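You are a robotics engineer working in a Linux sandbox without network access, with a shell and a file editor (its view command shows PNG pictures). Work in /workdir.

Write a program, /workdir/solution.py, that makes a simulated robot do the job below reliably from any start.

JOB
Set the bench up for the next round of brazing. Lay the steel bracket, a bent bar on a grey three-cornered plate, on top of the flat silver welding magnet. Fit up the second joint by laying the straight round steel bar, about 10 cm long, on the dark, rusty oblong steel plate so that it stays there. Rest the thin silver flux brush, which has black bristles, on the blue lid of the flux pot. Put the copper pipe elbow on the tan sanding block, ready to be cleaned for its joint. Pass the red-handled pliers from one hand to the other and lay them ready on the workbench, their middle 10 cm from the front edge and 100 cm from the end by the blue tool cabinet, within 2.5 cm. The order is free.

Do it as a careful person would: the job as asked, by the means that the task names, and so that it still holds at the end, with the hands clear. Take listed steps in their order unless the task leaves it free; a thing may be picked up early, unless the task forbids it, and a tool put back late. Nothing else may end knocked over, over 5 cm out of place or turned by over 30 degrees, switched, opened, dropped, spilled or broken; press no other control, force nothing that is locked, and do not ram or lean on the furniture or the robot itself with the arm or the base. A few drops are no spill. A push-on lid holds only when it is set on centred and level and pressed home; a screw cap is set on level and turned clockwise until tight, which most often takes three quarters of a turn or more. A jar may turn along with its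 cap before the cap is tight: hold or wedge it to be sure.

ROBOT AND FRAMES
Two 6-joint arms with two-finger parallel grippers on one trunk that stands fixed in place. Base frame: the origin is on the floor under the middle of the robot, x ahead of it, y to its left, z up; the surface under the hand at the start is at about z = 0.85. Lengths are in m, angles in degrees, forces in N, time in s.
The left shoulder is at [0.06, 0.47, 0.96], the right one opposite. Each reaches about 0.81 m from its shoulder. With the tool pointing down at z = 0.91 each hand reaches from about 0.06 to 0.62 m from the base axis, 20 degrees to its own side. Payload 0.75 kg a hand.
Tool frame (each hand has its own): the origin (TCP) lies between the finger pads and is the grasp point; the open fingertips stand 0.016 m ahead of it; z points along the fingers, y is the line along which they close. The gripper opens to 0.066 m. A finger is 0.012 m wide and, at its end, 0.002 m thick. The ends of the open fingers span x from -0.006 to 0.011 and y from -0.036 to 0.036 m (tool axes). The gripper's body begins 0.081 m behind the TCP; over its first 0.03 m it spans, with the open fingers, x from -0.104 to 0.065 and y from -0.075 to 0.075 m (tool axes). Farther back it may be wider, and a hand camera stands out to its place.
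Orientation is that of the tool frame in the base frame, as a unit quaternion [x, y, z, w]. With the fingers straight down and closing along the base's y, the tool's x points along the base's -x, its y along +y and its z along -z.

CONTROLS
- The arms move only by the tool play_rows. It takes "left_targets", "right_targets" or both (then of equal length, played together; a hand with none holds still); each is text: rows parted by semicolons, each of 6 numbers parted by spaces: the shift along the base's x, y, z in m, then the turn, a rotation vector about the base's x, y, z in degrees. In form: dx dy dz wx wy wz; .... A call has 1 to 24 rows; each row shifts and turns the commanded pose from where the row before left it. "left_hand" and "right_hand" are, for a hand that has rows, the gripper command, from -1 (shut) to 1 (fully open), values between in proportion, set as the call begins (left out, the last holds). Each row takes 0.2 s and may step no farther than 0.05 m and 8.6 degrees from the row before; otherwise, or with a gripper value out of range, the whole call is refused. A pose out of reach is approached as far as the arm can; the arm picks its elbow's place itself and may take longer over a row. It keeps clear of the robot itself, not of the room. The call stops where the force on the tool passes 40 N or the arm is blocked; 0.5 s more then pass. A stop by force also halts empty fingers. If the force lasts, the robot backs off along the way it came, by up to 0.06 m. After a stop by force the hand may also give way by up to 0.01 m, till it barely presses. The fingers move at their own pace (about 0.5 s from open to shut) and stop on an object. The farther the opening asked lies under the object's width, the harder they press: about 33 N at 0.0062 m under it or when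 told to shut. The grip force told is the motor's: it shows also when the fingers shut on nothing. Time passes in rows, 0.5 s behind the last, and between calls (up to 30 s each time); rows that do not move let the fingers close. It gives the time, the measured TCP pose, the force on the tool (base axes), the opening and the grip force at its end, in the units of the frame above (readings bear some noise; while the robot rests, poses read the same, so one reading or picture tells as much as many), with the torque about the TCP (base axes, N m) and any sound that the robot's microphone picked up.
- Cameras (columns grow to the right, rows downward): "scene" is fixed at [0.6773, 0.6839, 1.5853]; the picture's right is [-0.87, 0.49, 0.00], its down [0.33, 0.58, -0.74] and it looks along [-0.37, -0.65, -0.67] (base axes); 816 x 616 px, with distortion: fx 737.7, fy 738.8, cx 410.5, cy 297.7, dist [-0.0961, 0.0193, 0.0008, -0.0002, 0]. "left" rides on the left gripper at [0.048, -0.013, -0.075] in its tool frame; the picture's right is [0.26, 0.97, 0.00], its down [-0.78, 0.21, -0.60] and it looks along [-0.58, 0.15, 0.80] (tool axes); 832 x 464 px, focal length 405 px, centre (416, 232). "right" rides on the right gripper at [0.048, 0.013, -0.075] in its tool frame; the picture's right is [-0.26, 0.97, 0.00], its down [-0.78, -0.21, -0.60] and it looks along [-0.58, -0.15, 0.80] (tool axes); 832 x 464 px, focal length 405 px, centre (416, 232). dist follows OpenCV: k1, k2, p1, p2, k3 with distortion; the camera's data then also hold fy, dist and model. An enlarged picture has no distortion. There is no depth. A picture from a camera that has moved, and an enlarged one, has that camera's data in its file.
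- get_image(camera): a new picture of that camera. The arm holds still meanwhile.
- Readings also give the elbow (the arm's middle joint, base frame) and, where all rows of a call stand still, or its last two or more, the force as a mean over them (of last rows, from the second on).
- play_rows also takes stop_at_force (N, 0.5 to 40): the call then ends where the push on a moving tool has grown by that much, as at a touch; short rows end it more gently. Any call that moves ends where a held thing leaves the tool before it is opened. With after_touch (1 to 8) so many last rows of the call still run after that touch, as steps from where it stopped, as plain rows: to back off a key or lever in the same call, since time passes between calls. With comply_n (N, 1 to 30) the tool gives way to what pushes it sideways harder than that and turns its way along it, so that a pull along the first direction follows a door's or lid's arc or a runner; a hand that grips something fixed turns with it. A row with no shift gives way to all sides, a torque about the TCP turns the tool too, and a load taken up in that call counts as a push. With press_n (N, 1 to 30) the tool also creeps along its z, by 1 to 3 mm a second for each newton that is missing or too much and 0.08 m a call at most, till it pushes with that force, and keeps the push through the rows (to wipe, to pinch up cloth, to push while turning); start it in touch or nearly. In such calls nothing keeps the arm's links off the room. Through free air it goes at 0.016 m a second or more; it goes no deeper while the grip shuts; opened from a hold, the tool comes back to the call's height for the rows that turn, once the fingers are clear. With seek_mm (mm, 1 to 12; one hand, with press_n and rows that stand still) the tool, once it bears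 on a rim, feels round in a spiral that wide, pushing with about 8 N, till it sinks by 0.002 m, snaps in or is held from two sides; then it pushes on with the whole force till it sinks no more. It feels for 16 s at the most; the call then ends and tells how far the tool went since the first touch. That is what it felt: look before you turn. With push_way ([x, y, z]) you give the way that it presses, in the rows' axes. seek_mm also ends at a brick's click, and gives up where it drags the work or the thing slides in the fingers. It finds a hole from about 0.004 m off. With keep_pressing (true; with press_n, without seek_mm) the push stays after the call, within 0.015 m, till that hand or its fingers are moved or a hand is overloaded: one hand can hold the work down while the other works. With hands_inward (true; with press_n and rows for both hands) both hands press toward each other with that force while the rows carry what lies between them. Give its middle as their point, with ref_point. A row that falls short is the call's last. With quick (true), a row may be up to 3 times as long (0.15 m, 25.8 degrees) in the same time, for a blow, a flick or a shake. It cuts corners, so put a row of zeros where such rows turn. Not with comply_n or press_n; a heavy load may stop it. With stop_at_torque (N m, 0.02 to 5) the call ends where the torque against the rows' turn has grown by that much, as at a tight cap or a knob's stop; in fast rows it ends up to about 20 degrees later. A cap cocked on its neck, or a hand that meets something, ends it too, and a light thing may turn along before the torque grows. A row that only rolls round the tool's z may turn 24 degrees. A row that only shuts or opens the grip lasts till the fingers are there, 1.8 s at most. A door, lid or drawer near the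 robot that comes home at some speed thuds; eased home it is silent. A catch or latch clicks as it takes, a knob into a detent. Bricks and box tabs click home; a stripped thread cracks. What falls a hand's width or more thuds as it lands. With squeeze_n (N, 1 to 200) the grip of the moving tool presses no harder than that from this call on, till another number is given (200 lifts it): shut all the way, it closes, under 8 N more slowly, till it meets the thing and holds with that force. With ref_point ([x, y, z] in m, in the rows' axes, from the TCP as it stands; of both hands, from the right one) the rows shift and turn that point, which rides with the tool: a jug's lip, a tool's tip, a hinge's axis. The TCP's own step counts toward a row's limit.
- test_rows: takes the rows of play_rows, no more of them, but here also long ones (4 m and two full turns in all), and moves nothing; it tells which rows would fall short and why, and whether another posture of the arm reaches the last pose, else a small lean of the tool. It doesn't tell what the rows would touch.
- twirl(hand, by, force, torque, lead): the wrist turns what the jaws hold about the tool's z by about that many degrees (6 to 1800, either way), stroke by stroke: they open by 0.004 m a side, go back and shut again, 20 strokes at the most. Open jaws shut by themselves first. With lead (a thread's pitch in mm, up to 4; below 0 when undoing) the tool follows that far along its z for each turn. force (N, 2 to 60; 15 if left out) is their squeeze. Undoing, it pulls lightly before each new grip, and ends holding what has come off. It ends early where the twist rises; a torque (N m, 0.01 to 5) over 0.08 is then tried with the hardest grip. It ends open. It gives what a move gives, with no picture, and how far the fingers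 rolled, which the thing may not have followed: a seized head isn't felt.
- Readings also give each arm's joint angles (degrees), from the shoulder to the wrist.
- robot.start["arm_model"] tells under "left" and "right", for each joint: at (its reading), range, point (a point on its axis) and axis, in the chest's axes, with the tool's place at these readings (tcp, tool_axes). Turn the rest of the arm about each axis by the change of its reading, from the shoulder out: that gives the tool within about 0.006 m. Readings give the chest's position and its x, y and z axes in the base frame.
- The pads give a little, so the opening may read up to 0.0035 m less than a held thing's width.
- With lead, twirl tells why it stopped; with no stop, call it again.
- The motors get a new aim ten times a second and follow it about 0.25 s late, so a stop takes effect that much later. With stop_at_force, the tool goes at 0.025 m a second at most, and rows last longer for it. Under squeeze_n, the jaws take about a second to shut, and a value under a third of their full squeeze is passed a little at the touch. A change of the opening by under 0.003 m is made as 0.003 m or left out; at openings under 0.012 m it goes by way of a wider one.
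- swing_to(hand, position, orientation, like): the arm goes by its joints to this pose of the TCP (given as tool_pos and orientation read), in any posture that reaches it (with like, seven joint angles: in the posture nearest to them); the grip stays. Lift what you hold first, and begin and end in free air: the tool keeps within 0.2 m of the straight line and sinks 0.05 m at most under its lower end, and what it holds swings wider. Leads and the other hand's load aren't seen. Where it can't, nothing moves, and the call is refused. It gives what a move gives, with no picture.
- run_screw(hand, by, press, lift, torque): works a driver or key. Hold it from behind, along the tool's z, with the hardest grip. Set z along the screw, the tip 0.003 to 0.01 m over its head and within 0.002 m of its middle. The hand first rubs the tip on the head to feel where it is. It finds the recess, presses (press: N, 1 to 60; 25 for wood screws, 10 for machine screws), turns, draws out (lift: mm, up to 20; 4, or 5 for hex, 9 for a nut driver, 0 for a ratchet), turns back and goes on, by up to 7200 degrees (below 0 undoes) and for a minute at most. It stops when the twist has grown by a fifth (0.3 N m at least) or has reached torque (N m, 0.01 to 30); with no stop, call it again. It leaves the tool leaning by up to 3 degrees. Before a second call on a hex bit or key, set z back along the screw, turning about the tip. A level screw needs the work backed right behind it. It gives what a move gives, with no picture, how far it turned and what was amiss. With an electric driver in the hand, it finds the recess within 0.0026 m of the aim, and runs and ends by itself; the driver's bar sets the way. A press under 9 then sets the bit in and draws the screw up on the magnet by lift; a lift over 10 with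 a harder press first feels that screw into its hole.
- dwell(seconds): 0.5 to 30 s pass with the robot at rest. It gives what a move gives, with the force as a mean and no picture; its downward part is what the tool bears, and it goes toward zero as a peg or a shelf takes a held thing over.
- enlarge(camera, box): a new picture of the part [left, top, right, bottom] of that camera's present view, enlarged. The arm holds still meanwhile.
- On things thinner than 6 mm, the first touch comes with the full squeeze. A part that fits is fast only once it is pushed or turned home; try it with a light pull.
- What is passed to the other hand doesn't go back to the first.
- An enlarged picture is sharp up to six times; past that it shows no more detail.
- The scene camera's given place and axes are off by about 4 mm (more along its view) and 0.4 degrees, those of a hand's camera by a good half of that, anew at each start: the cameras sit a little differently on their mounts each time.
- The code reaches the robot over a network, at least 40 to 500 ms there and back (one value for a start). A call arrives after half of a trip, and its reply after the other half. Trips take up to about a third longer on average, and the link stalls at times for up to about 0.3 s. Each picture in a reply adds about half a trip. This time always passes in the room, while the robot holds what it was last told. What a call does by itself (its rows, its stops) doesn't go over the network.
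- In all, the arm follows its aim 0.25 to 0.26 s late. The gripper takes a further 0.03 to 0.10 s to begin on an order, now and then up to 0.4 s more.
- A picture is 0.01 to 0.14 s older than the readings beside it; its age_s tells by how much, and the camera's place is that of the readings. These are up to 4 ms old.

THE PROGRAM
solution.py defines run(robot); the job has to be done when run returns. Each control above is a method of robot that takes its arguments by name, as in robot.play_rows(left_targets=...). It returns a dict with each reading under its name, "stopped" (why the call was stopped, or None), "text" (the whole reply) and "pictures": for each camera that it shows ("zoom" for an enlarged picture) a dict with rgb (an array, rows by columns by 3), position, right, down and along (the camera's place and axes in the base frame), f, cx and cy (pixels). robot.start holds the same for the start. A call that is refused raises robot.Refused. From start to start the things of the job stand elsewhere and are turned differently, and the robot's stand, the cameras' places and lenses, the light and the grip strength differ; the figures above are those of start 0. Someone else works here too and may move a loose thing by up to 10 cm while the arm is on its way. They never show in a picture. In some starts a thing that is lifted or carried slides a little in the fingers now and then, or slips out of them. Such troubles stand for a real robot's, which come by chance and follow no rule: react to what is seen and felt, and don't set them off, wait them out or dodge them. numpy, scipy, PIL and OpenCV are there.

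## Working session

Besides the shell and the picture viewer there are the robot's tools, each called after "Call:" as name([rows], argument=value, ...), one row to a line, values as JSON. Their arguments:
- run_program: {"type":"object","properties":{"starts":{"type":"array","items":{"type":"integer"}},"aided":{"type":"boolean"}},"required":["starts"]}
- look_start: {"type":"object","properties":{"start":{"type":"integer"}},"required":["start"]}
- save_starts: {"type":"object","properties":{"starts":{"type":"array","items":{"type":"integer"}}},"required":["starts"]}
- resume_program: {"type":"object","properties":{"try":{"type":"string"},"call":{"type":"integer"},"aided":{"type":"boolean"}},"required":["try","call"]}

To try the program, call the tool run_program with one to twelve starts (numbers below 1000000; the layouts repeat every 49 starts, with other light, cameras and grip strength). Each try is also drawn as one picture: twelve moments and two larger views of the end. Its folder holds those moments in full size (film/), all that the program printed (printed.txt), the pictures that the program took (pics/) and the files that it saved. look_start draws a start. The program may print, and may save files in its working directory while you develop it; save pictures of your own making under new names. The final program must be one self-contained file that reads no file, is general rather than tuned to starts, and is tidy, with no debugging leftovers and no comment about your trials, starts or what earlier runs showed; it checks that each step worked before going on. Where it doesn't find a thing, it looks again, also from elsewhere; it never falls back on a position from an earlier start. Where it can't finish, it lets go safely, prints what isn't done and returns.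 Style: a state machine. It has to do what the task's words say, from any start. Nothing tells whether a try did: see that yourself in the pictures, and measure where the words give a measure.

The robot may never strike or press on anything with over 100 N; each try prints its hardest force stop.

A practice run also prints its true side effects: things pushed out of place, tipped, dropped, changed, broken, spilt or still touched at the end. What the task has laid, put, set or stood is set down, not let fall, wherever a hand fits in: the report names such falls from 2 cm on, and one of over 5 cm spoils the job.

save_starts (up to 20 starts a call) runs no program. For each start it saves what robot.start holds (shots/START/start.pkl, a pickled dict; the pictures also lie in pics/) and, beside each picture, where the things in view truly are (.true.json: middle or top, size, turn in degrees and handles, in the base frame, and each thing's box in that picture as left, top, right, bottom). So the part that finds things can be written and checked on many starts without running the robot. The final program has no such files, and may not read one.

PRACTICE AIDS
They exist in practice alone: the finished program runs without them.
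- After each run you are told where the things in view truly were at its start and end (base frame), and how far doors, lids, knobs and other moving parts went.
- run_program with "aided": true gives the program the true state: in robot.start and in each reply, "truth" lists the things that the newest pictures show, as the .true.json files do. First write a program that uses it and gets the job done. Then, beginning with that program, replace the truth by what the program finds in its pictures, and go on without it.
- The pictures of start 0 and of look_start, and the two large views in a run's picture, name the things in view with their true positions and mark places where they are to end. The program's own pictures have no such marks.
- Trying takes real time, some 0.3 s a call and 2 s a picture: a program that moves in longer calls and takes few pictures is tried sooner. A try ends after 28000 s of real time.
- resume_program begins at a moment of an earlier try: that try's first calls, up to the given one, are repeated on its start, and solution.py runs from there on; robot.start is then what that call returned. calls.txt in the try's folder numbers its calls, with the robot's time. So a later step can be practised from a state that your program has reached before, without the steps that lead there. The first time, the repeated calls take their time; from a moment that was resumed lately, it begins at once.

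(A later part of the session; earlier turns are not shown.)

```bash
cd /workdir && cat src/p1_vision.py
```

```text
"""Sets a brazing bench up with two arms.

The fixed camera gives a map of the bench as seen from above, in which the things are found by
their outlines and colours. The hand cameras are matched to the wood grain of that map, which
tells where the hands truly are. A state machine then surveys, plans, picks, passes, lays down
and checks each thing, and does again what has not worked.
"""
import itertools
from dataclasses import dataclass, field

import cv2
import numpy as np
from scipy.spatial import cKDTree
from scipy.spatial.transform import Rotation

MM = 0.001
BENCH_Z = 0.85
UP = np.array([0.0, 0.0, 1.0])
STAR = np.array([(np.cos(angle), np.sin(angle), 0.0) for angle in np.radians(np.arange(0, 360, 45))])
MAP_AREA = (0.10, 1.00, -0.76, 1.00)        # x from, x to, y from, y to
WORK_AREA = (0.16, 0.82, -0.62, 0.56)


# ---------------------------------------------------------------------------------------------
# Geometry. A pose is a 4 x 4 matrix; a twist is a shift and a rotation vector in base axes.

def spin(axis, degrees):
    return Rotation.from_euler(axis, degrees, degrees=True).as_matrix()


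def frame(position=(0.0, 0.0, 0.0), axes=np.eye(3)):
    pose = np.eye(4)
    pose[:3, :3], pose[:3, 3] = axes, position
    return pose


def lying(x, y, z, yaw):
    return frame((x, y, z), spin("z", yaw))


def yaw_of(pose):
    return np.degrees(np.arctan2(pose[1, 0], pose[0, 0]))


def wrap(degrees, period=360.0):
    return (degrees + period / 2) % period - period / 2


def unit(vectors):
    return vectors / np.maximum(np.linalg.norm(vectors, axis=-1, keepdims=True), 1e-9)


def carry(pose, points):
    return np.asarray(points) @ pose[:3, :3].T + pose[:3, 3]


def shifted(pose, shift):
    return frame(pose[:3, 3] + shift, pose[:3, :3])


def nudged(pose, twist, pivot=None):
    """The pose turned about the pivot (its own origin if none is given) and shifted."""
    pivot = pose[:3, 3] if pivot is None else pivot
    turn = Rotation.from_rotvec(twist[3:]).as_matrix()
    return frame(pivot + turn @ (pose[:3, 3] - pivot) + twist[:3], turn @ pose[:3, :3])


def twist_between(start, end):
    turn = Rotation.from_matrix(end[:3, :3] @ start[:3, :3].T).as_rotvec()
    return np.r_[end[:3, 3] - start[:3, 3], turn]


def around(point, radius):
    return point[0] - radius, point[0] + radius, point[1] - radius, point[1] + radius


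def ramp(value, zero, one):
    return np.clip((value - zero) / (one - zero), 0.0, 1.0)


# ---------------------------------------------------------------------------------------------
# Pictures. A tone is (lightness, redness, yellowness): log colours, less those of the bench.

def colour_match(tone, colour):
    """How well tones fit a named colour, from 0 to 1."""
    light, red, yellow = np.moveaxis(tone, -1, 0)
    warm = red + yellow
    if colour == "steel":
        return ramp(warm, -0.11, -0.22) * ramp(warm, -0.72, -0.60) * ramp(light, -0.95, -0.65)
    if colour == "dull":
        return ramp(warm, -0.12, -0.25) * ramp(warm, -0.76, -0.64) * ramp(light, 0.45, 0.15)
    if colour == "pale":
        return ramp(warm, -0.02, -0.12) * ramp(light, 0.10, 0.28)
    if colour == "black":
        return ramp(light, -0.30, -0.55) * ramp(warm, 0.0, -0.12)
    if colour == "blue":
        return ramp(warm, -0.54, -0.66)
    if colour == "tan":
        return ramp(yellow, 0.07, 0.15) * ramp(red, 0.17, 0.08)
    if colour == "red":
        return ramp(red, 0.14, 0.28) * ramp(yellow, 0.17, 0.09)
    if colour == "copper":
        return ramp(warm, 0.08, 0.24) * ramp(red, -0.04, 0.08) * ramp(yellow, 0.02, 0.09)
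    if colour == "orange":
        return ramp(red, 0.24, 0.38) * ramp(yellow, 0.06, 0.14)
    return (ramp(np.abs(light + 0.05), 0.60, 0.50) * ramp(np.abs(red - 0.02), 0.20, 0.16)
            * ramp(np.abs(yellow - 0.03), 0.13, 0.10))


class View:
    """A picture as tones, with the pixels that show the room and the camera's pose and lens."""

    def __init__(self, tone, seen, pose, lens, distortion=None):
        self.tone, self.seen, self.pose = tone, seen, pose
        self.lens, self.distortion = lens, distortion

    @classmethod
    def of(cls, picture, blur):
        logs = np.log(cv2.GaussianBlur(picture["rgb"].astype(np.float32), (0, 0), blur) + 4)
        tone = np.dstack([logs[..., 1], logs[..., 0] - logs[..., 1], logs[..., 1] - logs[..., 2]])
        few = tone[::3, ::3].reshape(-1, 3)
        wood = ((few > (4.1, 0.09, 0.03)) & (few < (5.5, 0.38, 0.24))).all(1)
        tone -= np.median(few[wood], 0) if wood.mean() > 0.02 else np.float32([4.85, 0.25, 0.11])
        axes = np.array([picture["right"], picture["down"], picture["along"]]).T
        pose = frame(picture["position"], Rotation.from_matrix(axes).as_matrix())
        lens = picture["f"], picture.get("fy", picture["f"]), picture["cx"], picture["cy"]
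        return cls(tone, np.ones(tone.shape[:2], np.float32), pose, lens, picture.get("dist"))

    @property
    def position(self):
        return self.pose[:3, 3]

    def at(self, pose):
        return View(self.tone, self.seen, pose, self.lens, self.distortion)

    def project(self, points):
        local = (points - self.position) @ self.pose[:3, :3]
        depth = np.maximum(local[..., 2], 1e-3)
        x, y = local[..., 0] / depth, local[..., 1] / depth
        if self.distortion is not None:
            k1, k2, p1, p2, k3 = self.distortion
            r2 = np.minimum(x * x + y * y, 1.5)
            gain = 1 + r2 * (k1 + r2 * (k2 + r2 * k3))
            x, y = (x * gain + 2 * p1 * x * y + p2 * (r2 + 2 * x * x),
                    y * gain + 2 * p2 * x * y + p1 * (r2 + 2 * y * y))
        fx, fy, cx, cy = self.lens
        return np.stack([fx * x + cx, fy * y + cy], -1).clip(-9999, 9999)

    def spot(self, pixels, z=BENCH_Z):
        """Where the rays through these pixels meet a level plane."""
        fx, fy, cx, cy = self.lens
        slopes = (np.asarray(pixels, float) - (cx, cy)) / (fx, fy)
        rays = np.concatenate([slopes, np.ones_like(slopes[..., :1])], -1) @ self.pose[:3, :3].T
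        return self.position + rays * (z - self.position[2]) / np.minimum(rays[..., 2:], -0.05)

    def sample(self, points):
        """The tones at a two-dimensional array of points, and whether they are seen."""
        pixels = self.project(points).astype(np.float32) - 0.5
        tone = cv2.remap(self.tone, pixels, None, cv2.INTER_LINEAR)
        return tone, cv2.remap(self.seen, pixels, None, cv2.INTER_LINEAR) > 0.99

    def points(self, z=BENCH_Z):
        rows, columns = np.indices(self.seen.shape) + 0.5
        return self.spot(np.dstack([columns, rows]), z)

    def from_above(self, area, step, z=BENCH_Z):
        """The picture of a camera in the same place that looks straight down; rows run along x."""
        x, y, height = self.position - (area[0], area[2], z)
        size = round((area[1] - area[0]) / step), round((area[3] - area[2]) / step)
        pose = frame(self.position, [[0, 1, 0], [1, 0, 0], [0, 0, -1]])
        top = View(None, np.zeros(size), pose, (height / step, height / step, y / step, x / step))
        points = top.points(z)
        top.tone, seen = self.sample(points)
        steep = height > 0.3 * np.linalg.norm(points - self.position, axis=-1)
        top.seen = (seen & steep).astype(np.float32)
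        return top

    def without(self, solids, margin):
        """The view with the outlines of these convex sets of points struck out."""
        hidden = np.zeros(self.seen.shape, np.uint8)
        for points in solids:
            ahead = (points - self.position) @ self.pose[:3, 2] > 0.004
            if ahead.sum() > 2:
                outline = cv2.convexHull(self.project(points[ahead]).round().astype(np.int32))
                cv2.fillConvexPoly(hidden, outline, 1)
        hidden = cv2.dilate(hidden, np.ones((2 * margin + 1,) * 2, np.uint8))
        return View(self.tone, self.seen * (hidden == 0), self.pose, self.lens, self.distortion)

    def wood(self):
        return (colour_match(self.tone, "wood") > 0.5) & (self.seen > 0)

    def match_exposure(self, other):
        """Shifts the tones so that the bare bench looks as it does in the other view."""
        rows, columns = np.indices(self.seen.shape)[:, ::6, ::6] + 0.5
        tone, seen = other.sample(self.spot(np.dstack([columns, rows])))
        both = seen & self.wood()[::6, ::6] & (colour_match(tone, "wood") > 0.5)
        if both.sum() > 300:
            self.tone = self.tone + np.median((tone - self.tone[::6, ::6])[both], 0)

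    def paste(self, other):
        """Takes over what another picture from the same place shows."""
        tone, seen = other.sample(self.points())
        self.tone[seen], self.seen[seen] = tone[seen], 1.0

    def edge(self, area, axis, outward):
        """Where the wood ends on the way outward (1 or -1) along x (0) or y (1), or None."""
        top = self.from_above(area, MM)
        wood, seen = (np.moveaxis(mask, axis, 0)[::outward].sum(1) for mask in (top.wood(), top.seen))
        share = np.where(seen > 25, wood / np.maximum(seen, 1), np.nan)
        windows = np.lib.stride_tricks.sliding_window_view(share, 20)
        steps = np.nan_to_num(windows[:-20].mean(1) - 1.5 * windows[20:].mean(1))
        if steps.max() < 0.55:
            return None
        last = np.flatnonzero(steps > 0.55)[-1]
        first = max(last - 25, 0)
        place = first + steps[first:last + 1].argmax() + 20
        return area[2 * axis + (outward < 0)] + outward * place * MM


@dataclass
class Fix:
    """A view at its true pose, how much of it agrees with the map, and the pose's covariance."""
    view: View
    area: float
    share: float
    spread: np.ndarray


class Grain:
    """The bench's wood grain, against which a hand camera finds its own pose."""

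    STEPS = (2 * MM, 1 * MM)
    CELL = 16 * MM

    def __init__(self, top):
        self.levels = []
        for step in self.STEPS:
            pattern, known = self.pattern(top.from_above(MAP_AREA, step))
            slopes = [cv2.Sobel(pattern, -1, a, b, scale=1 / (8 * step)) for a, b in ((0, 1), (1, 0))]
            self.levels.append((pattern, slopes, known.astype(np.float32)))

    @staticmethod
    def pattern(top):
        """The fine structure of lightness and redness, of even strength, and where it is known."""
        known = cv2.erode(top.wood().astype(np.uint8), np.ones((3, 3), np.uint8)) > 0
        weight = known.astype(np.float32)[..., None]

        def smooth(image, sigma):
            total = cv2.GaussianBlur(weight, (0, 0), sigma)[..., None]
            return cv2.GaussianBlur(image * weight, (0, 0), sigma) / (total + 1e-3)

        detail = (smooth(top.tone[..., :2], 1.0) - smooth(top.tone[..., :2], 5.5)) * weight
        usual = np.sqrt((detail ** 2).sum((0, 1)) / max(known.sum(), 1))
        strength = np.sqrt(smooth(detail ** 2, 9.0)) + 0.5 * usual + 1e-6
        return np.clip(detail / strength, -2, 2).astype(np.float32), known

    @staticmethod
    def area_seen(view):
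        height = view.position[2] - BENCH_Z
        middle = view.spot((view.lens[2], 0.5 * view.lens[3])) - view.position
        middle *= min(1.0, 1.2 * height / np.hypot(*middle[:2]))
        return around(view.position + middle, np.clip(1.1 * height, 0.10, 0.20))

    def slide(self, view):
        """The level shift that fits the view best to the map, and how well it does."""
        step, reach = self.STEPS[0], 18
        area = self.area_seen(view)
        pattern, _ = self.pattern(view.from_above(area, step))
        origin = np.float32([[1, 0, reach - (area[2] - MAP_AREA[2]) / step],
                             [0, 1, reach - (area[0] - MAP_AREA[0]) / step]])
        size = pattern.shape[1] + 2 * reach, pattern.shape[0] + 2 * reach
        fit = cv2.matchTemplate(cv2.warpAffine(self.levels[0][0], origin, size), pattern, cv2.TM_CCORR)
        row, column = np.unravel_index(fit.argmax(), fit.shape)
        return fit.max() / ((pattern ** 2).sum() + 500), np.array([row - reach, column - reach, 0]) * step

    def refine(self, view, level):
        """Gauss-Newton on the camera's pose."""
        step = self.STEPS[level]
        known_pattern, slopes, known = self.levels[level]
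        top = view.from_above(self.area_seen(view), step)
        pattern, shown = self.pattern(top)
        shown &= np.indices(shown.shape).sum(0) % 2 == 0
        thinning = shown.sum() // 15000 + 1
        points, pattern = top.points()[shown][::thinning], pattern[shown][::thinning]
        if len(points) < 300:
            return Fix(view, 0.0, 0.0, None)
        cells = np.unique((points[:, :2] // self.CELL) @ (1000, 1), return_inverse=True)[1]
        sights, pose = (points - view.position) @ view.pose[:3, :3], view.pose
        for _ in range(12):
            rays = sights @ pose[:3, :3].T
            rays *= (BENCH_Z - pose[2, 3]) / np.minimum(rays[:, 2:], -1e-3)
            pixels = ((pose[:2, 3] + rays[:, :2] - MAP_AREA[::2]) / step - 0.5)[None, :, ::-1]
            there, along_x, along_y, valid = (
                cv2.remap(image, pixels.astype(np.float32), None, cv2.INTER_LINEAR)[0]
                for image in (known_pattern, *slopes, known))
            valid = valid > 0.99
            cross, own, other = (np.bincount(cells, (a * b).sum(1) * valid)
                                 for a, b in ((pattern, there), (pattern, pattern), (there, there)))
            agreement = (cross / np.sqrt(own * other + 25))[cells]
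            weight = valid * (0.05 + ramp(agreement, 0.2, 0.6))
            along_z = -(along_x * rays[:, :1] + along_y * rays[:, 1:2]) / rays[:, 2:]
            slope = np.stack([along_x, along_y, along_z], -1)
            jacobian = np.concatenate([slope, np.cross(rays[:, None], slope)], -1).reshape(-1, 6)
            weighted = jacobian.T * np.repeat(weight, 2)
            firmness = weighted @ jacobian + np.diag([1e6] * 3 + [4e4] * 3)
            twist = np.linalg.solve(firmness, weighted @ (pattern - there).ravel())
            pose = nudged(pose, 1.4 * twist)
            if np.abs(twist[:3]).max() < 0.03 * step:
                break
        good = (valid & (agreement > 0.6)).sum()
        return Fix(view.at(pose), good * 2 * thinning * step ** 2, good / max(valid.sum(), 1),
                   100 * np.linalg.inv(firmness))

    def register(self, view, pivot, doubt):
        """A fix for the view, or None. It may be turned by `doubt` degrees about the pivot."""
        count = int(np.clip(np.ceil(doubt / 2.5), 1, 3))
        tilts = 2.5 * np.arange(-count, count + 1)
        for turns in ([(0, 0, 0)], itertools.product(tilts, tilts, 1.6 * tilts[count - 1:count + 2])):
            guesses = [view.at(nudged(view.pose, np.r_[0, 0, 0, np.radians(turn)], pivot)) for turn in turns]
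            fits = [self.slide(guess) for guess in guesses]
            best = int(np.argmax([fit[0] for fit in fits]))
            fix = self.refine(view.at(shifted(guesses[best].pose, fits[best][1])), 0)
            for level in (0, 1, 1):
                fix = self.refine(fix.view, level)
            if fix.area > 30e-4 and fix.share > 0.55:
                return fix
        return None


# ---------------------------------------------------------------------------------------------
# Shapes, in mm in the thing's own frame: the origin lies under its middle, on what bears it.

@dataclass
class Part:
    """Stretches of an outline, four probes to each, and balls (x, y, z, radius) that fill it."""
    colour: str
    points: np.ndarray
    along: np.ndarray       # a rod's direction: its outline lies beside the axis as it is seen
    outward: np.ndarray     # the fixed direction across a slab's edge or a rod's end
    inner: np.ndarray
    outer: np.ndarray
    weight: np.ndarray
    balls: np.ndarray


def probes_along(corners, spacing):
    """Evenly spaced points and directions along a line of corners, in groups of four."""
    run = np.r_[0, np.cumsum(np.linalg.norm(np.diff(corners, axis=0), axis=1))]
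    count = 4 * max(1, round(run[-1] / (4 * spacing)))
    marks = np.linspace(0, run[-1], count + 1)
    ends = np.stack([np.interp(marks, run, axis) for axis in corners.T], -1)
    return ((ends[1:] + ends[:-1]) / 2).reshape(-1, 4, 3), unit(np.diff(ends, axis=0)).reshape(-1, 4, 3)


def rod(colour, corners, radius, ends=(), end_weight=1.5):
    corners, radius = np.array(corners, float) * MM, radius * MM
    points, along = probes_along(corners, 2.5 * MM)
    count = 2 * len(points)
    rows = [(np.r_[points, points], np.r_[along, -along], np.zeros((count, 4, 3)),
             np.full(count, max(radius - 3 * MM, 0.25 * radius)), np.full(count, radius + 1.5 * MM),
             np.ones(count))]
    for end in ends:
        outward = along[end, end] * (1 if end else -1)
        across = np.linspace(-0.4, 0.4, 4)[:, None] * radius * np.cross(UP, outward)
        rows.append(((corners[end] + across)[None], np.zeros((1, 4, 3)), np.tile(outward, (1, 4, 1)),
                     [-2.5 * MM], [2.5 * MM + 0.4 * radius], [end_weight]))
    axis = points.reshape(-1, 3)
    return Part(colour, *(np.concatenate(column) for column in zip(*rows)),
                np.c_[axis, np.full(len(axis), radius)])


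def slab(colour, corners, top, spacing=2.5):
    """A flat top with its corners given counter-clockwise."""
    corners = np.c_[corners, np.full(len(corners), top)] * MM
    points, along = probes_along(np.r_[corners, corners[:1]], spacing * MM)
    outline, count = (corners[:, :2] / MM).astype(np.float32), len(points)
    (x0, y0), (x1, y1) = outline.min(0), outline.max(0)
    inside = [(x, y, top) for x in np.arange(x0, x1, 2 * spacing) for y in np.arange(y0, y1, 2 * spacing)
              if cv2.pointPolygonTest(outline, (float(x), float(y)), False) > 0]
    filling = np.r_[points.reshape(-1, 3), np.array(inside) * MM]
    return Part(colour, points, 0 * along, np.cross(along, UP), np.full(count, -2 * MM),
                np.full(count, 2 * MM), np.ones(count), np.c_[filling, np.zeros(len(filling))])


def oblong(length, width):
    return np.array([(-1, -1), (1, -1), (1, 1), (-1, 1)]) * (length / 2, width / 2)


def circle(radius):
    angles = np.radians(np.arange(0, 360, 15))
    return radius * np.c_[np.cos(angles), np.sin(angles)]


def at_height(z, corners):
    return [(x, y, z) for x, y in corners]


@dataclass
class Grip:
    """A place for the fingertips, the direction in which they close and the width found there."""
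    point: tuple
    closing: float
    width: float
    opening: float
    cost: float = 0.0


@dataclass(eq=False)
class Shape:
    name: str
    parts: list
    top: float              # height, in m
    level: float            # height at which it is searched for, in m
    period: float = 360.0   # it looks the same after this turn
    middle: tuple = (0, 0)  # the point that is laid on, or that is laid on it
    grips: list = field(default_factory=list)
    flare: float = 0.0      # how much wider it is taken to be per height, above 0.2 m

    def __post_init__(self):
        for key in ("points", "along", "outward", "inner", "outer", "weight", "balls"):
            setattr(self, key, np.concatenate([getattr(part, key) for part in self.parts]))
        self.colours = np.concatenate([[part.colour] * len(part.weight) for part in self.parts])
        self.radius = np.hypot(*self.balls[:, :2].T).max() + self.balls[:, 3].max()
        self.middle = np.r_[self.middle, 0] * MM
        self.half = round(self.radius / MM) + 60
        free = np.ones((2 * self.half + 1,) * 2, np.uint8)
        for part in self.parts:
            balls = (part.balls / MM + (self.half, self.half, 0, 0)).round().astype(np.int32)
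            if not balls[:, 3].any():
                cv2.fillConvexPoly(free, cv2.convexHull(balls[:, :2].copy()), 0)
            for x, y, _, radius in balls.tolist():
                cv2.circle(free, (x, y), radius, 0, -1)
        outside, inside = (cv2.distanceTransform(mask, cv2.DIST_L2, 5) for mask in (free, 1 - free))
        self.distances = (outside - inside).T * MM

    def beside(self, pose, points):
        """How far points lie outside the thing's footprint; below 0 they lie within it."""
        local = (points - pose[:3, 3]) @ pose[:3, :2] / MM
        cells = local.round().clip(-self.half, self.half).astype(int)
        beyond = np.linalg.norm(local - cells, axis=-1) * MM
        return self.distances[cells[:, 0] + self.half, cells[:, 1] + self.half] + beyond

    def gaps(self, pose, points):
        """How far points are from the column in which the thing lies."""
        height = points[:, 2] - pose[2, 3]
        beside = self.beside(pose, points) - self.flare * np.maximum(height - 0.2, 0)
        above = height - self.top
        return np.where(np.minimum(beside, above) > 0, np.hypot(beside, above), np.maximum(beside, above))

    def solids(self, pose):
        """Convex sets of points that cover the thing."""
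        covers = []
        for part in self.parts:
            corners = (part.balls[:, None, :3] + part.balls[:, None, 3:] * STAR).reshape(-1, 3) * (1, 1, 0)
            covers.append(carry(pose, np.r_[corners, corners + self.top * UP]))
        return covers

    def evidence(self, view, poses):
        """For each pose and stretch of outline: how clearly it shows, and whether it is in view."""
        turn = poses[:, :3, :3].transpose(0, 2, 1)
        points, along, outward = (array.reshape(-1, 3) @ turn
                                  for array in (self.points, self.along, self.outward))
        points = points + poses[:, None, :3, 3]
        outward = outward + unit(np.cross(along, points - view.position))
        tones, shown = [], True
        for offset in (self.inner, self.outer):
            tone, seen = view.sample(points + outward * np.repeat(offset, 4)[:, None])
            tones.append(tone.reshape(len(poses), -1, 4, 3).mean(2))
            shown = shown & seen.reshape(len(poses), -1, 4).all(2)
        contrast = np.linalg.norm((tones[0] - tones[1]) * (1.0, 2.5, 3.0), axis=-1)
        fill = np.zeros_like(contrast)
        for colour in set(self.colours):
            mine = self.colours == colour
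            fill[:, mine] = colour_match(tones[0][:, mine], colour)
        return contrast / (contrast + 0.25) * (0.2 + 0.8 * fill), shown

    def rate(self, views, poses):
        """Merit for choosing among poses, mean clearness and the share of the outline in view."""
        total, shown = 0.0, 1e-6
        for view in views:
            clearness, seen = self.evidence(view, poses)
            total, shown = total + (clearness * seen) @ self.weight, shown + seen @ self.weight
        return (total - 0.3 * shown) / self.weight.sum(), total / shown, shown / self.weight.sum()

    def fit(self, views, pose, reach, twists=None):
        """The best pose near the given one; it may move by mixtures of the unit twists."""
        if twists is None:
            twists = np.array([[1, 0, 0, 0, 0, 0], [0, 1, 0, 0, 0, 0], [0, 0, 0, 0, 0, 1 / self.radius]])
        step = 2 * MM
        count = max(1, round(reach / step))
        while step > 0.2 * MM:
            moves = np.array(list(itertools.product(range(-count, count + 1), repeat=len(twists))))
            moves = moves[np.argsort(np.abs(moves).sum(1))] * step @ twists
            poses = np.tile(pose, (len(moves), 1, 1))
            poses[:, :3, :3] = Rotation.from_rotvec(moves[:, 3:]).as_matrix() @ pose[:3, :3]
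            poses[:, :3, 3] += moves[:, :3]
            merit, clearness, share = self.rate(views, poses)
            best = merit.argmax()
            pose, count = poses[best], 1
            step *= 0.85 if best else 0.5
        return Sighting(pose, merit[best], clearness[best], share[best])

    def candidates(self, view, area, z, count):
        """Poses on a level plane at which the thing's main colour has about its outline."""
        step, part = 2 * MM, self.parts[0]
        top = view.from_above(area, step, z + self.level)
        colour = cv2.GaussianBlur(colour_match(top.tone, part.colour) * top.seen, (0, 0), 0.7)
        mine = self.colours == part.colour
        across = (self.outward + np.cross(self.along, UP))[mine]
        inner = self.points[mine] + across * self.inner[mine, None, None]
        outer = self.points[mine] + across * (self.outer[mine, None, None] + 4 * MM)
        half = int(self.radius / step) + 6
        yaws = np.arange(0, self.period, np.clip(np.degrees(5 * MM / self.radius), 3, 10))
        fits = []
        for yaw in yaws:
            kernel = np.zeros((2 * half + 1,) * 2, np.float32)
            for points, sign in ((inner, 1.0), (outer, -0.8)):
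                cells = (points.reshape(-1, 3) @ spin("z", yaw).T / step).round().astype(int) + half
                np.add.at(kernel, (cells[:, 0], cells[:, 1]), sign / len(cells))
            fits.append(cv2.filter2D(colour, -1, kernel, borderType=cv2.BORDER_CONSTANT))
        fits, places, found = np.array(fits), top.points(z + self.level), []
        while len(found) < count and fits.max() > 0.15:
            turn, row, column = np.unravel_index(fits.argmax(), fits.shape)
            found.append(lying(*places[row, column, :2], z, yaws[turn]))
            alike = np.abs(wrap(yaws - yaws[turn], self.period)) < 25
            fits[alike, max(row - 8, 0):row + 9, max(column - 8, 0):column + 9] = 0
        return found

    def search(self, views, area, z=BENCH_Z, count=8):
        """The best sighting within an area, or None."""
        poses = [pose for view in views for pose in self.candidates(view, area, z, count)]
        sightings = [self.fit(views, pose, 4 * MM) for pose in poses]
        return max(sightings, key=lambda sighting: sighting.merit, default=None)


@dataclass
class Sighting:
    pose: np.ndarray
    merit: float
    clearness: float
    share: float


BRACKET = Shape(
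    "bracket",
    [rod("dull", at_height(6, [(-5, 43), (21.6, 35.6), (39.6, 29), (53, 20.3), (60, 11.9), (62, 4.4),
                               (59, -3.2), (51.6, -8.6), (30.6, -16), (0.6, -28), (-30, -39)]), 3.5),
     slab("dull", [(-64.5, 52.4), (-63, 25.4), (-56.4, -10.7), (-46.5, -42), (-39.3, -53.3),
                   (-23.4, -9.2), (-4, 44)], 3)],
    top=11 * MM, level=5 * MM, middle=(-6, 4),
    grips=[Grip((2, -28.5), 111.5, 7, 24), Grip((14, -22.7), 111.5, 7, 26, 0.4),
           Grip((16, 37.2), 73, 7, 24, 0.8)])
BAR = Shape(
    "round bar", [rod("steel", at_height(3, [(-49.5, 0), (49.5, 0)]), 3, (0, -1), 2.5)],
    top=6 * MM, level=3 * MM, period=180,
    grips=[Grip((0, 0), 90, 6, 26), Grip((-18, 0), 90, 6, 26, 1.0), Grip((18, 0), 90, 6, 26, 1.0)])
BRUSH = Shape(
    "flux brush",
    [rod("steel", at_height(3.5, [(-75, 0), (53, 0)]), 3.5, (0,)),
     rod("black", at_height(3.5, [(55, 0), (75, 0)]), 4.5, (-1,))],
    top=7 * MM, level=3.5 * MM, middle=(-2, 0),
    grips=[Grip((-2, 0), 90, 7, 26), Grip((-18, 0), 90, 7, 26, 1.0), Grip((14, 0), 90, 7, 26, 1.0)])
ELBOW = Shape(
    "copper elbow",
    [rod("copper", at_height(12.5, [(11.5, 24), (11.5, 1.5), (10.5, -3.5), (7.7, -7.7), (3.5, -10.5),
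                                    (-1.5, -11.5), (-24, -11.5)]), 11.8, (0, -1), 1.0)],
    top=25 * MM, level=12.5 * MM, middle=(1, -1),
    grips=[Grip((4.5, -4.5), 135, 30, 52), Grip((11.5, 16), 0, 25, 44, 1.0),
           Grip((-16, -11.5), 90, 25, 44, 1.0)])
PLIERS = Shape(
    "pliers",
    [rod("red", at_height(8, [(-86, 20.5), (-53, 21.3), (-23, 19.2), (14, 14)]), 6.5, (0,)),
     rod("red", at_height(8, [(-86, -20.5), (-53, -21.3), (-23, -19.2), (14, -14)]), 6.5, (0,)),
     slab("steel", [(32, -11), (68, -12), (86, -6.5), (86, 6.5), (68, 12), (32, 11)], 13)],
    top=16 * MM, level=8 * MM, middle=(0, -4),
    grips=[Grip((-25, 0), 90, 51, 66), Grip((-42, 0), 90, 54, 66, 0.6), Grip((48, 0), 90, 24, 50)])
MAGNET = Shape(
    "welding magnet",
    [slab("steel", [(-69, 48.5), (-41.4, -48.6), (-32.4, -53.4), (68.5, -45.5), (63.9, -2.1),
                    (-17.4, 53.4)], 21)],
    top=21 * MM, level=21 * MM, middle=(-3, -4))
PLATE = Shape("steel plate", [slab("steel", oblong(100, 75), 3)], top=3 * MM, level=3 * MM, period=180)
LID = Shape("flux pot", [slab("blue", circle(36.5), 49)], top=49 * MM, level=49 * MM, period=1)
BLOCK = Shape("sanding block", [slab("tan", oblong(109, 61), 30)], top=30 * MM, level=30 * MM, period=180)
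BRICK = Shape("fire brick", [slab("pale", oblong(230, 114), 64, 4)], top=66 * MM, level=64 * MM, period=180)
TORCH = Shape(
    "gas torch",
    [slab("orange", circle(36), 2), rod("orange", [(0, 0, 5), (0, 0, 45)], 36.5),
     rod("orange", [(0, 0, 160), (0, 0, 225)], 36.5)],
    top=0.48, level=20 * MM, period=1, flare=0.35)
```

```bash
cd /workdir && cat src/p2_motion.py
```

```text
# ---------------------------------------------------------------------------------------------
# The hand, in mm in the tool frame.

class Mishap(Exception):
    """A step has not gone as planned."""


def tool_axes(yaw, tilt, lean=0.0):
    """Fingers down, their tips swung forward by `tilt` and sideways by `lean`."""
    return Rotation.from_euler("ZXY", (yaw, lean, 180 - tilt), degrees=True).as_matrix()


def prism(*sections):
    """The corners of a body between two sections (x from, x to, y from, y to, z)."""
    return np.array([[[(x, y, z) for y in (y0, y1)] for x in (x0, x1)]
                     for x0, x1, y0, y1, z in sections], float) * MM


def box(x0, x1, y0, y1, z0, z1):
    return prism((x0, x1, y0, y1, z0), (x0, x1, y0, y1, z1))


def skin(corners, spacing):
    """Points all over a prism's faces."""
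    blends = []
    for axis in range(3):
        length = np.linalg.norm(np.diff(corners, axis=axis), axis=-1).max()
        shares = np.linspace(0, 1, int(np.ceil(length / spacing)) + 1)
        blends.append(np.c_[1 - shares, shares])
    points = np.einsum("ai,bj,ck,ijkx->abcx", *blends, corners)
    outer = np.ones(points.shape[:3], bool)
    outer[1:-1, 1:-1, 1:-1] = False
    return points[outer]


FINGER = [prism((-4, 9, 0, 2.5, 16), (-11, 15, 1, 10, -4)),
          prism((-11, 15, 1, 10, -4), (-27, 29, 3, 27, -50)),
          prism((-27, 29, 3, 27, -50), (-22, 22, 3, 27, -76))]
BODY = [box(-30, 30, -77, 77, -75, -110), box(38, 65, -26, 26, -70, -100), box(-32, 32, -32, 32, -110, -235),
        box(-112, -55, -26, 26, -88, -142), box(-55, -30, -15, 15, -112, -140)]
FINGER_SKIN = np.concatenate([skin(part, spacing * MM) for part, spacing in zip(FINGER, (5, 10, 14))])
BODY_SKIN = np.concatenate([skin(part, 15 * MM) for part in BODY])
FINGERTIP = FINGER[0][0].reshape(-1, 3)
WIDEST = 66 * MM


def both_fingers(points, opening):
    points = points.reshape(-1, 3) + (0, opening / 2, 0)
    return [points, points * (1, -1, 1)]


def hand_skin(opening):
    return np.concatenate(both_fingers(FINGER_SKIN, opening) + [BODY_SKIN])


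def allowance(points):
    """How far points of the hand may lie from where they are thought to be."""
    return 1.5 * MM + 0.03 * np.linalg.norm(points, axis=1)


# ---------------------------------------------------------------------------------------------
# The arms.

class Posture:
    """How an arm stands when its readings give this pose."""

    UPPER, FORE, HAND, CRANK = 0.306, 0.300, 0.200, 11.3
    FRICTION = np.array([0.17, 0.42, 0.50, 0.30, 0.33, 0.15])               # degrees
    FRICTION_PER_TORQUE = np.array([0.0, 0.09, 0.0, 0.0, 0.0, 0.0])         # degrees per N m
    SAG = np.array([0.0, 0.175, 0.07, 0.3, 0.3, 0.0])

    def __init__(self, shoulder, pose):
        self.shoulder, self.pose = shoulder, pose
        self.wrist = pose[:3, 3] - self.HAND * pose[:3, 2]
        x, y, z = self.wrist - shoulder
        self.heading, self.span = np.arctan2(y, x), np.sqrt(x * x + y * y + z * z)
        pitch, excess = np.arctan2(np.hypot(x, y), z), self.UPPER ** 2 - self.FORE ** 2
        upper = pitch - np.arccos(np.clip((self.span ** 2 + excess) / (2 * self.UPPER * self.span), -1, 1))
        fore = pitch + np.arccos(np.clip((self.span ** 2 - excess) / (2 * self.FORE * self.span), -1, 1))
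        ahead = np.array([np.cos(self.heading), np.sin(self.heading), 0.0])
        self.elbow = shoulder + self.UPPER * (np.sin(upper) * ahead + np.cos(upper) * UP)
        self.links = np.array([np.cos(fore) * ahead - np.sin(fore) * UP, (-ahead[1], ahead[0], 0.0),
                               np.sin(fore) * ahead + np.cos(fore) * UP])
        local = self.links @ pose[:3, :3]
        self.angles = np.degrees([self.heading, upper, fore - upper, np.arctan2(local[1, 2], local[0, 2]),
                                  np.arccos(np.clip(local[2, 2], -1, 1)),
                                  np.arctan2(local[2, 1], -local[2, 0])]) + (0, -self.CRANK, self.CRANK, 0, 0, 0)

    @classmethod
    def tool_pose(cls, shoulder, angles):
        heading, upper, elbow, twist, bend, roll = angles
        wrist = shoulder + spin("z", heading) @ (cls.UPPER * spin("y", upper + cls.CRANK)[:, 2]
                                                 + cls.FORE * spin("y", upper + elbow)[:, 2])
        axes = spin("ZY", (heading, upper + elbow)) @ spin("ZYZ", (twist, bend, roll))
        return frame(wrist + cls.HAND * axes[:, 2], axes)

    def strain(self):
        """0 for an easy posture, more near a limit, infinite past it."""
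        heading, upper, _, twist, bend, roll = self.angles
        room = np.array([(0.590 - self.span) / 0.045, (self.span - 0.16) / 0.08, (68 - upper) / 6,
                         (upper + 75) / 20, (120 - abs(heading)) / 20, (100 - abs(twist)) / 50,
                         (bend - 12) / 20, (123 - bend) / 10, (168 - abs(roll)) / 25,
                         (np.hypot(*(self.wrist - self.shoulder)[:2]) - 0.12) / 0.08])
        return np.inf if room.min() < 0 else 2 * (np.maximum(1 - room, 0) ** 2).sum()

    def yaw(self):
        """The tool's yaw, counted on through full turns as the last joint goes."""
        about = self.angles[0] - self.angles[5]
        return about + wrap(np.degrees(np.arctan2(-self.pose[0, 1], self.pose[1, 1])) - about)

    def bones(self):
        """Points along the middle of the upper arm and the forearm."""
        return np.r_[np.linspace(self.shoulder, self.elbow, 8), np.linspace(self.elbow, self.wrist, 10)]

    def joints(self):
        """The joints' axes, and a point on each."""
        twist = np.radians(self.angles[3])
        bend_axis = np.cos(twist) * self.links[1] - np.sin(twist) * self.links[0]
        return (np.array([UP, self.links[1], self.links[1], self.links[2], bend_axis, self.pose[:3, 2]]),
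                np.array([self.shoulder, self.shoulder, self.elbow] + [self.wrist] * 3))

    def jacobian(self):
        axes, pivots = self.joints()
        return np.c_[np.cross(axes, self.pose[:3, 3] - pivots), axes].T

    def lag(self, directions):
        """By how many degrees weight and friction keep joints that move so from their commands."""
        axes, pivots = self.joints()
        middles = (self.shoulder + self.elbow) / 2, (self.elbow + self.wrist) / 2, (self.wrist + self.pose[:3, 3]) / 2
        torques = sum(np.cross(middle - pivots, -weight * UP) * (np.arange(6) < borne)[:, None]
                      for middle, weight, borne in zip(middles, (7.8, 7.8, 9.8), (2, 3, 6)))
        torques = (torques * axes).sum(1)
        return directions * (self.FRICTION + self.FRICTION_PER_TORQUE * np.abs(torques)) - self.SAG * torques


def spot_jacobian(camera, spots, pivot):
    """How spots seen on the bench move with a twist of the camera about a pivot."""
    rays = spots - camera
    moves = np.concatenate([np.tile(np.eye(3), (len(spots), 1, 1)),
                            np.cross(np.eye(3), (spots - pivot)[:, None])], 1)
    moves -= moves[..., 2:] * (rays / rays[:, 2:])[:, None]
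    return moves[..., :2].transpose(0, 2, 1).reshape(-1, 6)


class Calibration:
    """A Kalman filter for how far the hands are from their readings, and the map from the room.

    The unknowns are in units of their usual sizes: six for the fixed camera and, for each arm,
    offsets and sags of the joints, a twist of the hand, one of its camera and a passing rest.
    """

    DEGREE = np.radians(1.0)
    SCENE = np.repeat([5 * MM, 0.4 * DEGREE], 3)
    HAND = np.repeat([8 * MM, 0.5 * DEGREE], 3)
    MOUNT = np.repeat([1.5 * MM, 0.25 * DEGREE], 3)
    REST = np.repeat([1.0 * MM, 0.3 * DEGREE], 3)
    NOISE = np.repeat([0.7 * MM, 0.3 * DEGREE], 3)
    PER_ARM = 27

    def __init__(self, scene_position):
        self.scene_position = scene_position
        self.values = np.zeros(6 + 2 * self.PER_ARM)
        self.spread = np.eye(len(self.values))
        self.last = {}

    def map_error(self, spots):
        return -spot_jacobian(self.scene_position, spots, self.scene_position) * self.SCENE

    def on_map(self, spot):
        """Where a spot on the bench lies on the map."""
        return spot + np.r_[self.map_error(spot[None]) @ self.values[:6], 0]

    def kept(self, arm, posture):
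        """The share of the passing rest that holds at this posture."""
        change = posture.angles - self.last.get(arm, np.inf)
        return np.exp(-0.5 * (change ** 2).sum() / 25 ** 2)

    def effects(self, arm, posture, camera):
        """The twist of the tool, or of the tool as its camera tells it, for each unknown."""
        tool, jacobian = posture.pose[:3, 3], posture.jacobian()
        axes = np.kron(np.eye(2), posture.pose[:3, :3])
        spots = np.r_[tool[:2], BENCH_Z] + 0.06 * STAR
        above = np.r_[tool[:2], max(tool[2], BENCH_Z) + 0.08]
        effects = np.zeros((6, len(self.values)))
        effects[:, :6] = np.linalg.lstsq(spot_jacobian(above, spots, tool), self.map_error(spots), None)[0]
        sagging = jacobian[:, [1, 2, 4]]
        effects[:, self.own(arm)] = np.c_[
            jacobian * 2 * self.DEGREE, sagging * sagging[2] * 2 * self.DEGREE, axes * self.HAND,
            axes * self.MOUNT * camera, np.diag(self.REST) * self.kept(arm, posture)]
        return effects

    def own(self, arm):
        first = 6 + self.PER_ARM * (arm.side == "right")
        return slice(first, first + self.PER_ARM)

    def error(self, arm, posture, camera=False, mapped=True):
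        first = 0 if mapped else 6
        return self.effects(arm, posture, camera)[:, first:] @ self.values[first:]

    def doubt(self, arm, posture):
        """By how many degrees the camera may be turned from where it is expected."""
        effects = self.effects(arm, posture, True)[3:]
        return 2.5 * np.degrees(np.sqrt(np.diag(effects @ self.spread @ effects.T).max()))

    def learn(self, arm, camera, fix):
        """Takes in how a fix differs from the camera's pose as read, unless it is far out."""
        posture = arm.posture
        twist = twist_between(posture.pose, fix.view.pose @ np.linalg.inv(camera) @ posture.pose)
        lever = np.eye(6)
        lever[:3, 3:] = np.cross(np.eye(3), posture.pose[:3, 3] - camera[:3, 3]).T
        noise = lever @ fix.spread @ lever.T + np.diag(self.NOISE ** 2)
        kept, stop = np.ones(len(self.values)), self.own(arm).stop
        kept[stop - 6:stop] = self.kept(arm, posture)
        self.values *= kept
        self.spread = self.spread * np.outer(kept, kept) + np.diag(1 - kept ** 2)
        self.last[arm] = posture.angles
        effects = self.effects(arm, posture, True)
        surprise = twist - effects @ self.values
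        weight = np.linalg.inv(effects @ self.spread @ effects.T + noise)
        if surprise @ weight @ surprise > 120:
            return False
        gain = self.spread @ effects.T @ weight
        self.values += gain @ surprise
        self.spread -= gain @ effects @ self.spread
        return True


class Arm:
    """One arm. Its poses are given on the map; only `reading` is as the robot reports it."""

    BRISK, CAREFUL, GENTLE = (0.040, 8.0), (0.022, 6.0), (0.006, 3.0)      # m and degrees a row
    PLAY = np.array([0.08, 0.08, 0.12, 0.25, 0.25, 0.25])                  # no joint turns back for less

    def __init__(self, robot, side, readings, calibration):
        self.robot, self.side, self.readings, self.calibration = robot, side, readings, calibration
        self.shoulder = np.add(readings["chest position"], readings["arm_model"][side]["point"][1])
        picture = readings["pictures"][side]
        camera = View.of(picture, 1.0)
        self.camera = camera.at(np.linalg.inv(self.reading) @ camera.pose)      # in the tool frame
        self.forget_command()

    @property
    def reading(self):
        axes = Rotation.from_quat(self.readings[f"{self.side}_orientation"]).as_matrix()
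        return frame(self.readings[f"{self.side}_tool_pos"], axes)

    @property
    def posture(self):
        return Posture(self.shoulder, self.reading)

    @property
    def pose(self):
        return nudged(self.reading, self.calibration.error(self, self.posture))

    @property
    def width(self):
        return self.readings[f"{self.side}_width"]

    def posture_for(self, pose):
        posture = Posture(self.shoulder, pose)
        for _ in range(2):
            posture = Posture(self.shoulder, nudged(pose, -self.calibration.error(self, posture)))
        return posture

    def way(self, start, end, pace):
        """Poses from one to the other, easing in and out, without passing the last joint's stop."""
        yaws = [Posture(self.shoulder, pose).yaw() for pose in (start, end)]
        first, last = (spin("z", -yaw) @ pose[:3, :3] for yaw, pose in zip(yaws, (start, end)))
        bend = Rotation.from_matrix(last @ first.T).as_rotvec()
        shift, turn = end[:3, 3] - start[:3, 3], yaws[1] - yaws[0]
        rows = max(np.linalg.norm(shift) / pace[0], np.linalg.norm(np.degrees(bend) + turn * UP) / pace[1])
        shares = np.r_[0, 0.4, np.ones(int(rows)), 0.6].cumsum() if rows > 1 else np.arange(2.0)
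        return [frame(start[:3, 3] + share * shift,
                      spin("z", yaws[0] + share * turn) @ Rotation.from_rotvec(share * bend).as_matrix() @ first)
                for share in shares / shares[-1]]

    def play(self, commands, **more):
        """Takes the commanded pose through these poses, in rows that are short enough."""
        rows = []
        for command in commands:
            row = twist_between(self.command, command) * np.repeat([1, np.degrees(1)], 3)
            count = 1 + int(max(np.linalg.norm(row[:3]) / 0.049, np.linalg.norm(row[3:]) / 8.5))
            rows += [" ".join(f"{value:.5f}" for value in row / count)] * count
            self.command = command
        for first in range(0, len(rows), 24):
            targets = {f"{self.side}_targets": ";".join(rows[first:first + 24])}
            self.readings.update(self.robot.play_rows(**targets, **more))
            if self.readings["stopped"]:
                self.forget_command()
                raise Mishap(f"the {self.side} arm stopped: {self.readings['stopped']}")

    def forget_command(self):
        """Takes a guess for the commanded pose."""
        self.directions, self.offsets, self.anchored = np.zeros(6), np.zeros(6), False
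        self.command = Posture.tool_pose(self.shoulder, self.posture.angles + self.posture.lag(0))

    def anchor(self):
        """In free air: makes the commanded pose the one that is guessed."""
        if not self.anchored:
            self.readings.update(self.robot.swing_to(
                hand=self.side, position=self.command[:3, 3].tolist(), like=self.readings[f"{self.side}_joint angles"],
                orientation=Rotation.from_matrix(self.command[:3, :3]).as_quat().tolist()))
            self.anchored = True

    def steer(self, poses):
        """Leads the readings through these poses, commanding each joint ahead by its lag."""
        angles, commands = self.posture.angles, []
        for pose in poses:
            posture = Posture(self.shoulder, pose)
            change = posture.angles - angles
            directions = np.where(np.abs(change) > self.PLAY, np.sign(change), self.directions)
            if not commands and (directions != self.directions).any():
                commands.append(angles + self.posture.lag(directions))
            angles = np.where(change * directions > 0, posture.angles, angles)
            self.directions = directions
            commands.append(angles + posture.lag(directions))
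        self.play([Posture.tool_pose(self.shoulder, command + self.offsets) for command in commands])

    def move(self, goal, pace, tolerance=np.inf):
        """Goes straight to a pose through free air, and mends up to three times what is left of it."""
        target = self.posture_for(goal).pose
        for _ in range(4):
            self.steer(self.way(self.reading, target, pace)[1:])
            lag = Posture(self.shoulder, self.command).angles - self.posture.angles
            self.offsets = np.clip(lag - self.posture.lag(self.directions), -2.5, 2.5)
            if np.linalg.norm(twist_between(self.reading, target) * np.repeat([1, 0.1], 3)) < tolerance:
                break

    def touch_down(self, goal):
        """Sinks till the fingertips or the load rest where they should, and eases off."""
        self.move(shifted(goal, 20 * MM * UP), self.GENTLE, 3 * MM)
        self.move(shifted(goal, 8 * MM * UP), self.GENTLE)
        aim, height = self.reading, self.pose[2, 3] - goal[2, 3]
        while height > -10 * MM:
            step = max(2 * MM, height - 2 * MM)
            aim, height = shifted(aim, -step * UP), height - step
            self.steer([aim])
            if self.reading[2, 3] - aim[2, 3] > 3 * MM:
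                self.steer([self.reading])
                if self.pose[2, 3] - goal[2, 3] < 8 * MM:
                    return
                break
        raise Mishap(f"the {self.side} hand did not meet the surface where it should")

    def set_opening(self, opening):
        self.play([self.command] * 3, **{f"{self.side}_hand": float(np.clip(2 * opening / WIDEST - 1, -1, 1))})

    def solids(self, fingers_only=False):
        """Convex sets of points that cover the arm as it stands."""
        pose, posture = self.pose, self.posture
        solids = [carry(pose, points) for part in FINGER for points in both_fingers(part, self.width)]
        if not fingers_only:
            cube = box(-45, 45, -45, 45, -45, 45).reshape(-1, 3)
            solids += [carry(pose, part.reshape(-1, 3)) for part in BODY]
            solids += [np.r_[cube + posture.elbow, cube + end] for end in (posture.shoulder, posture.wrist)]
        return solids
```

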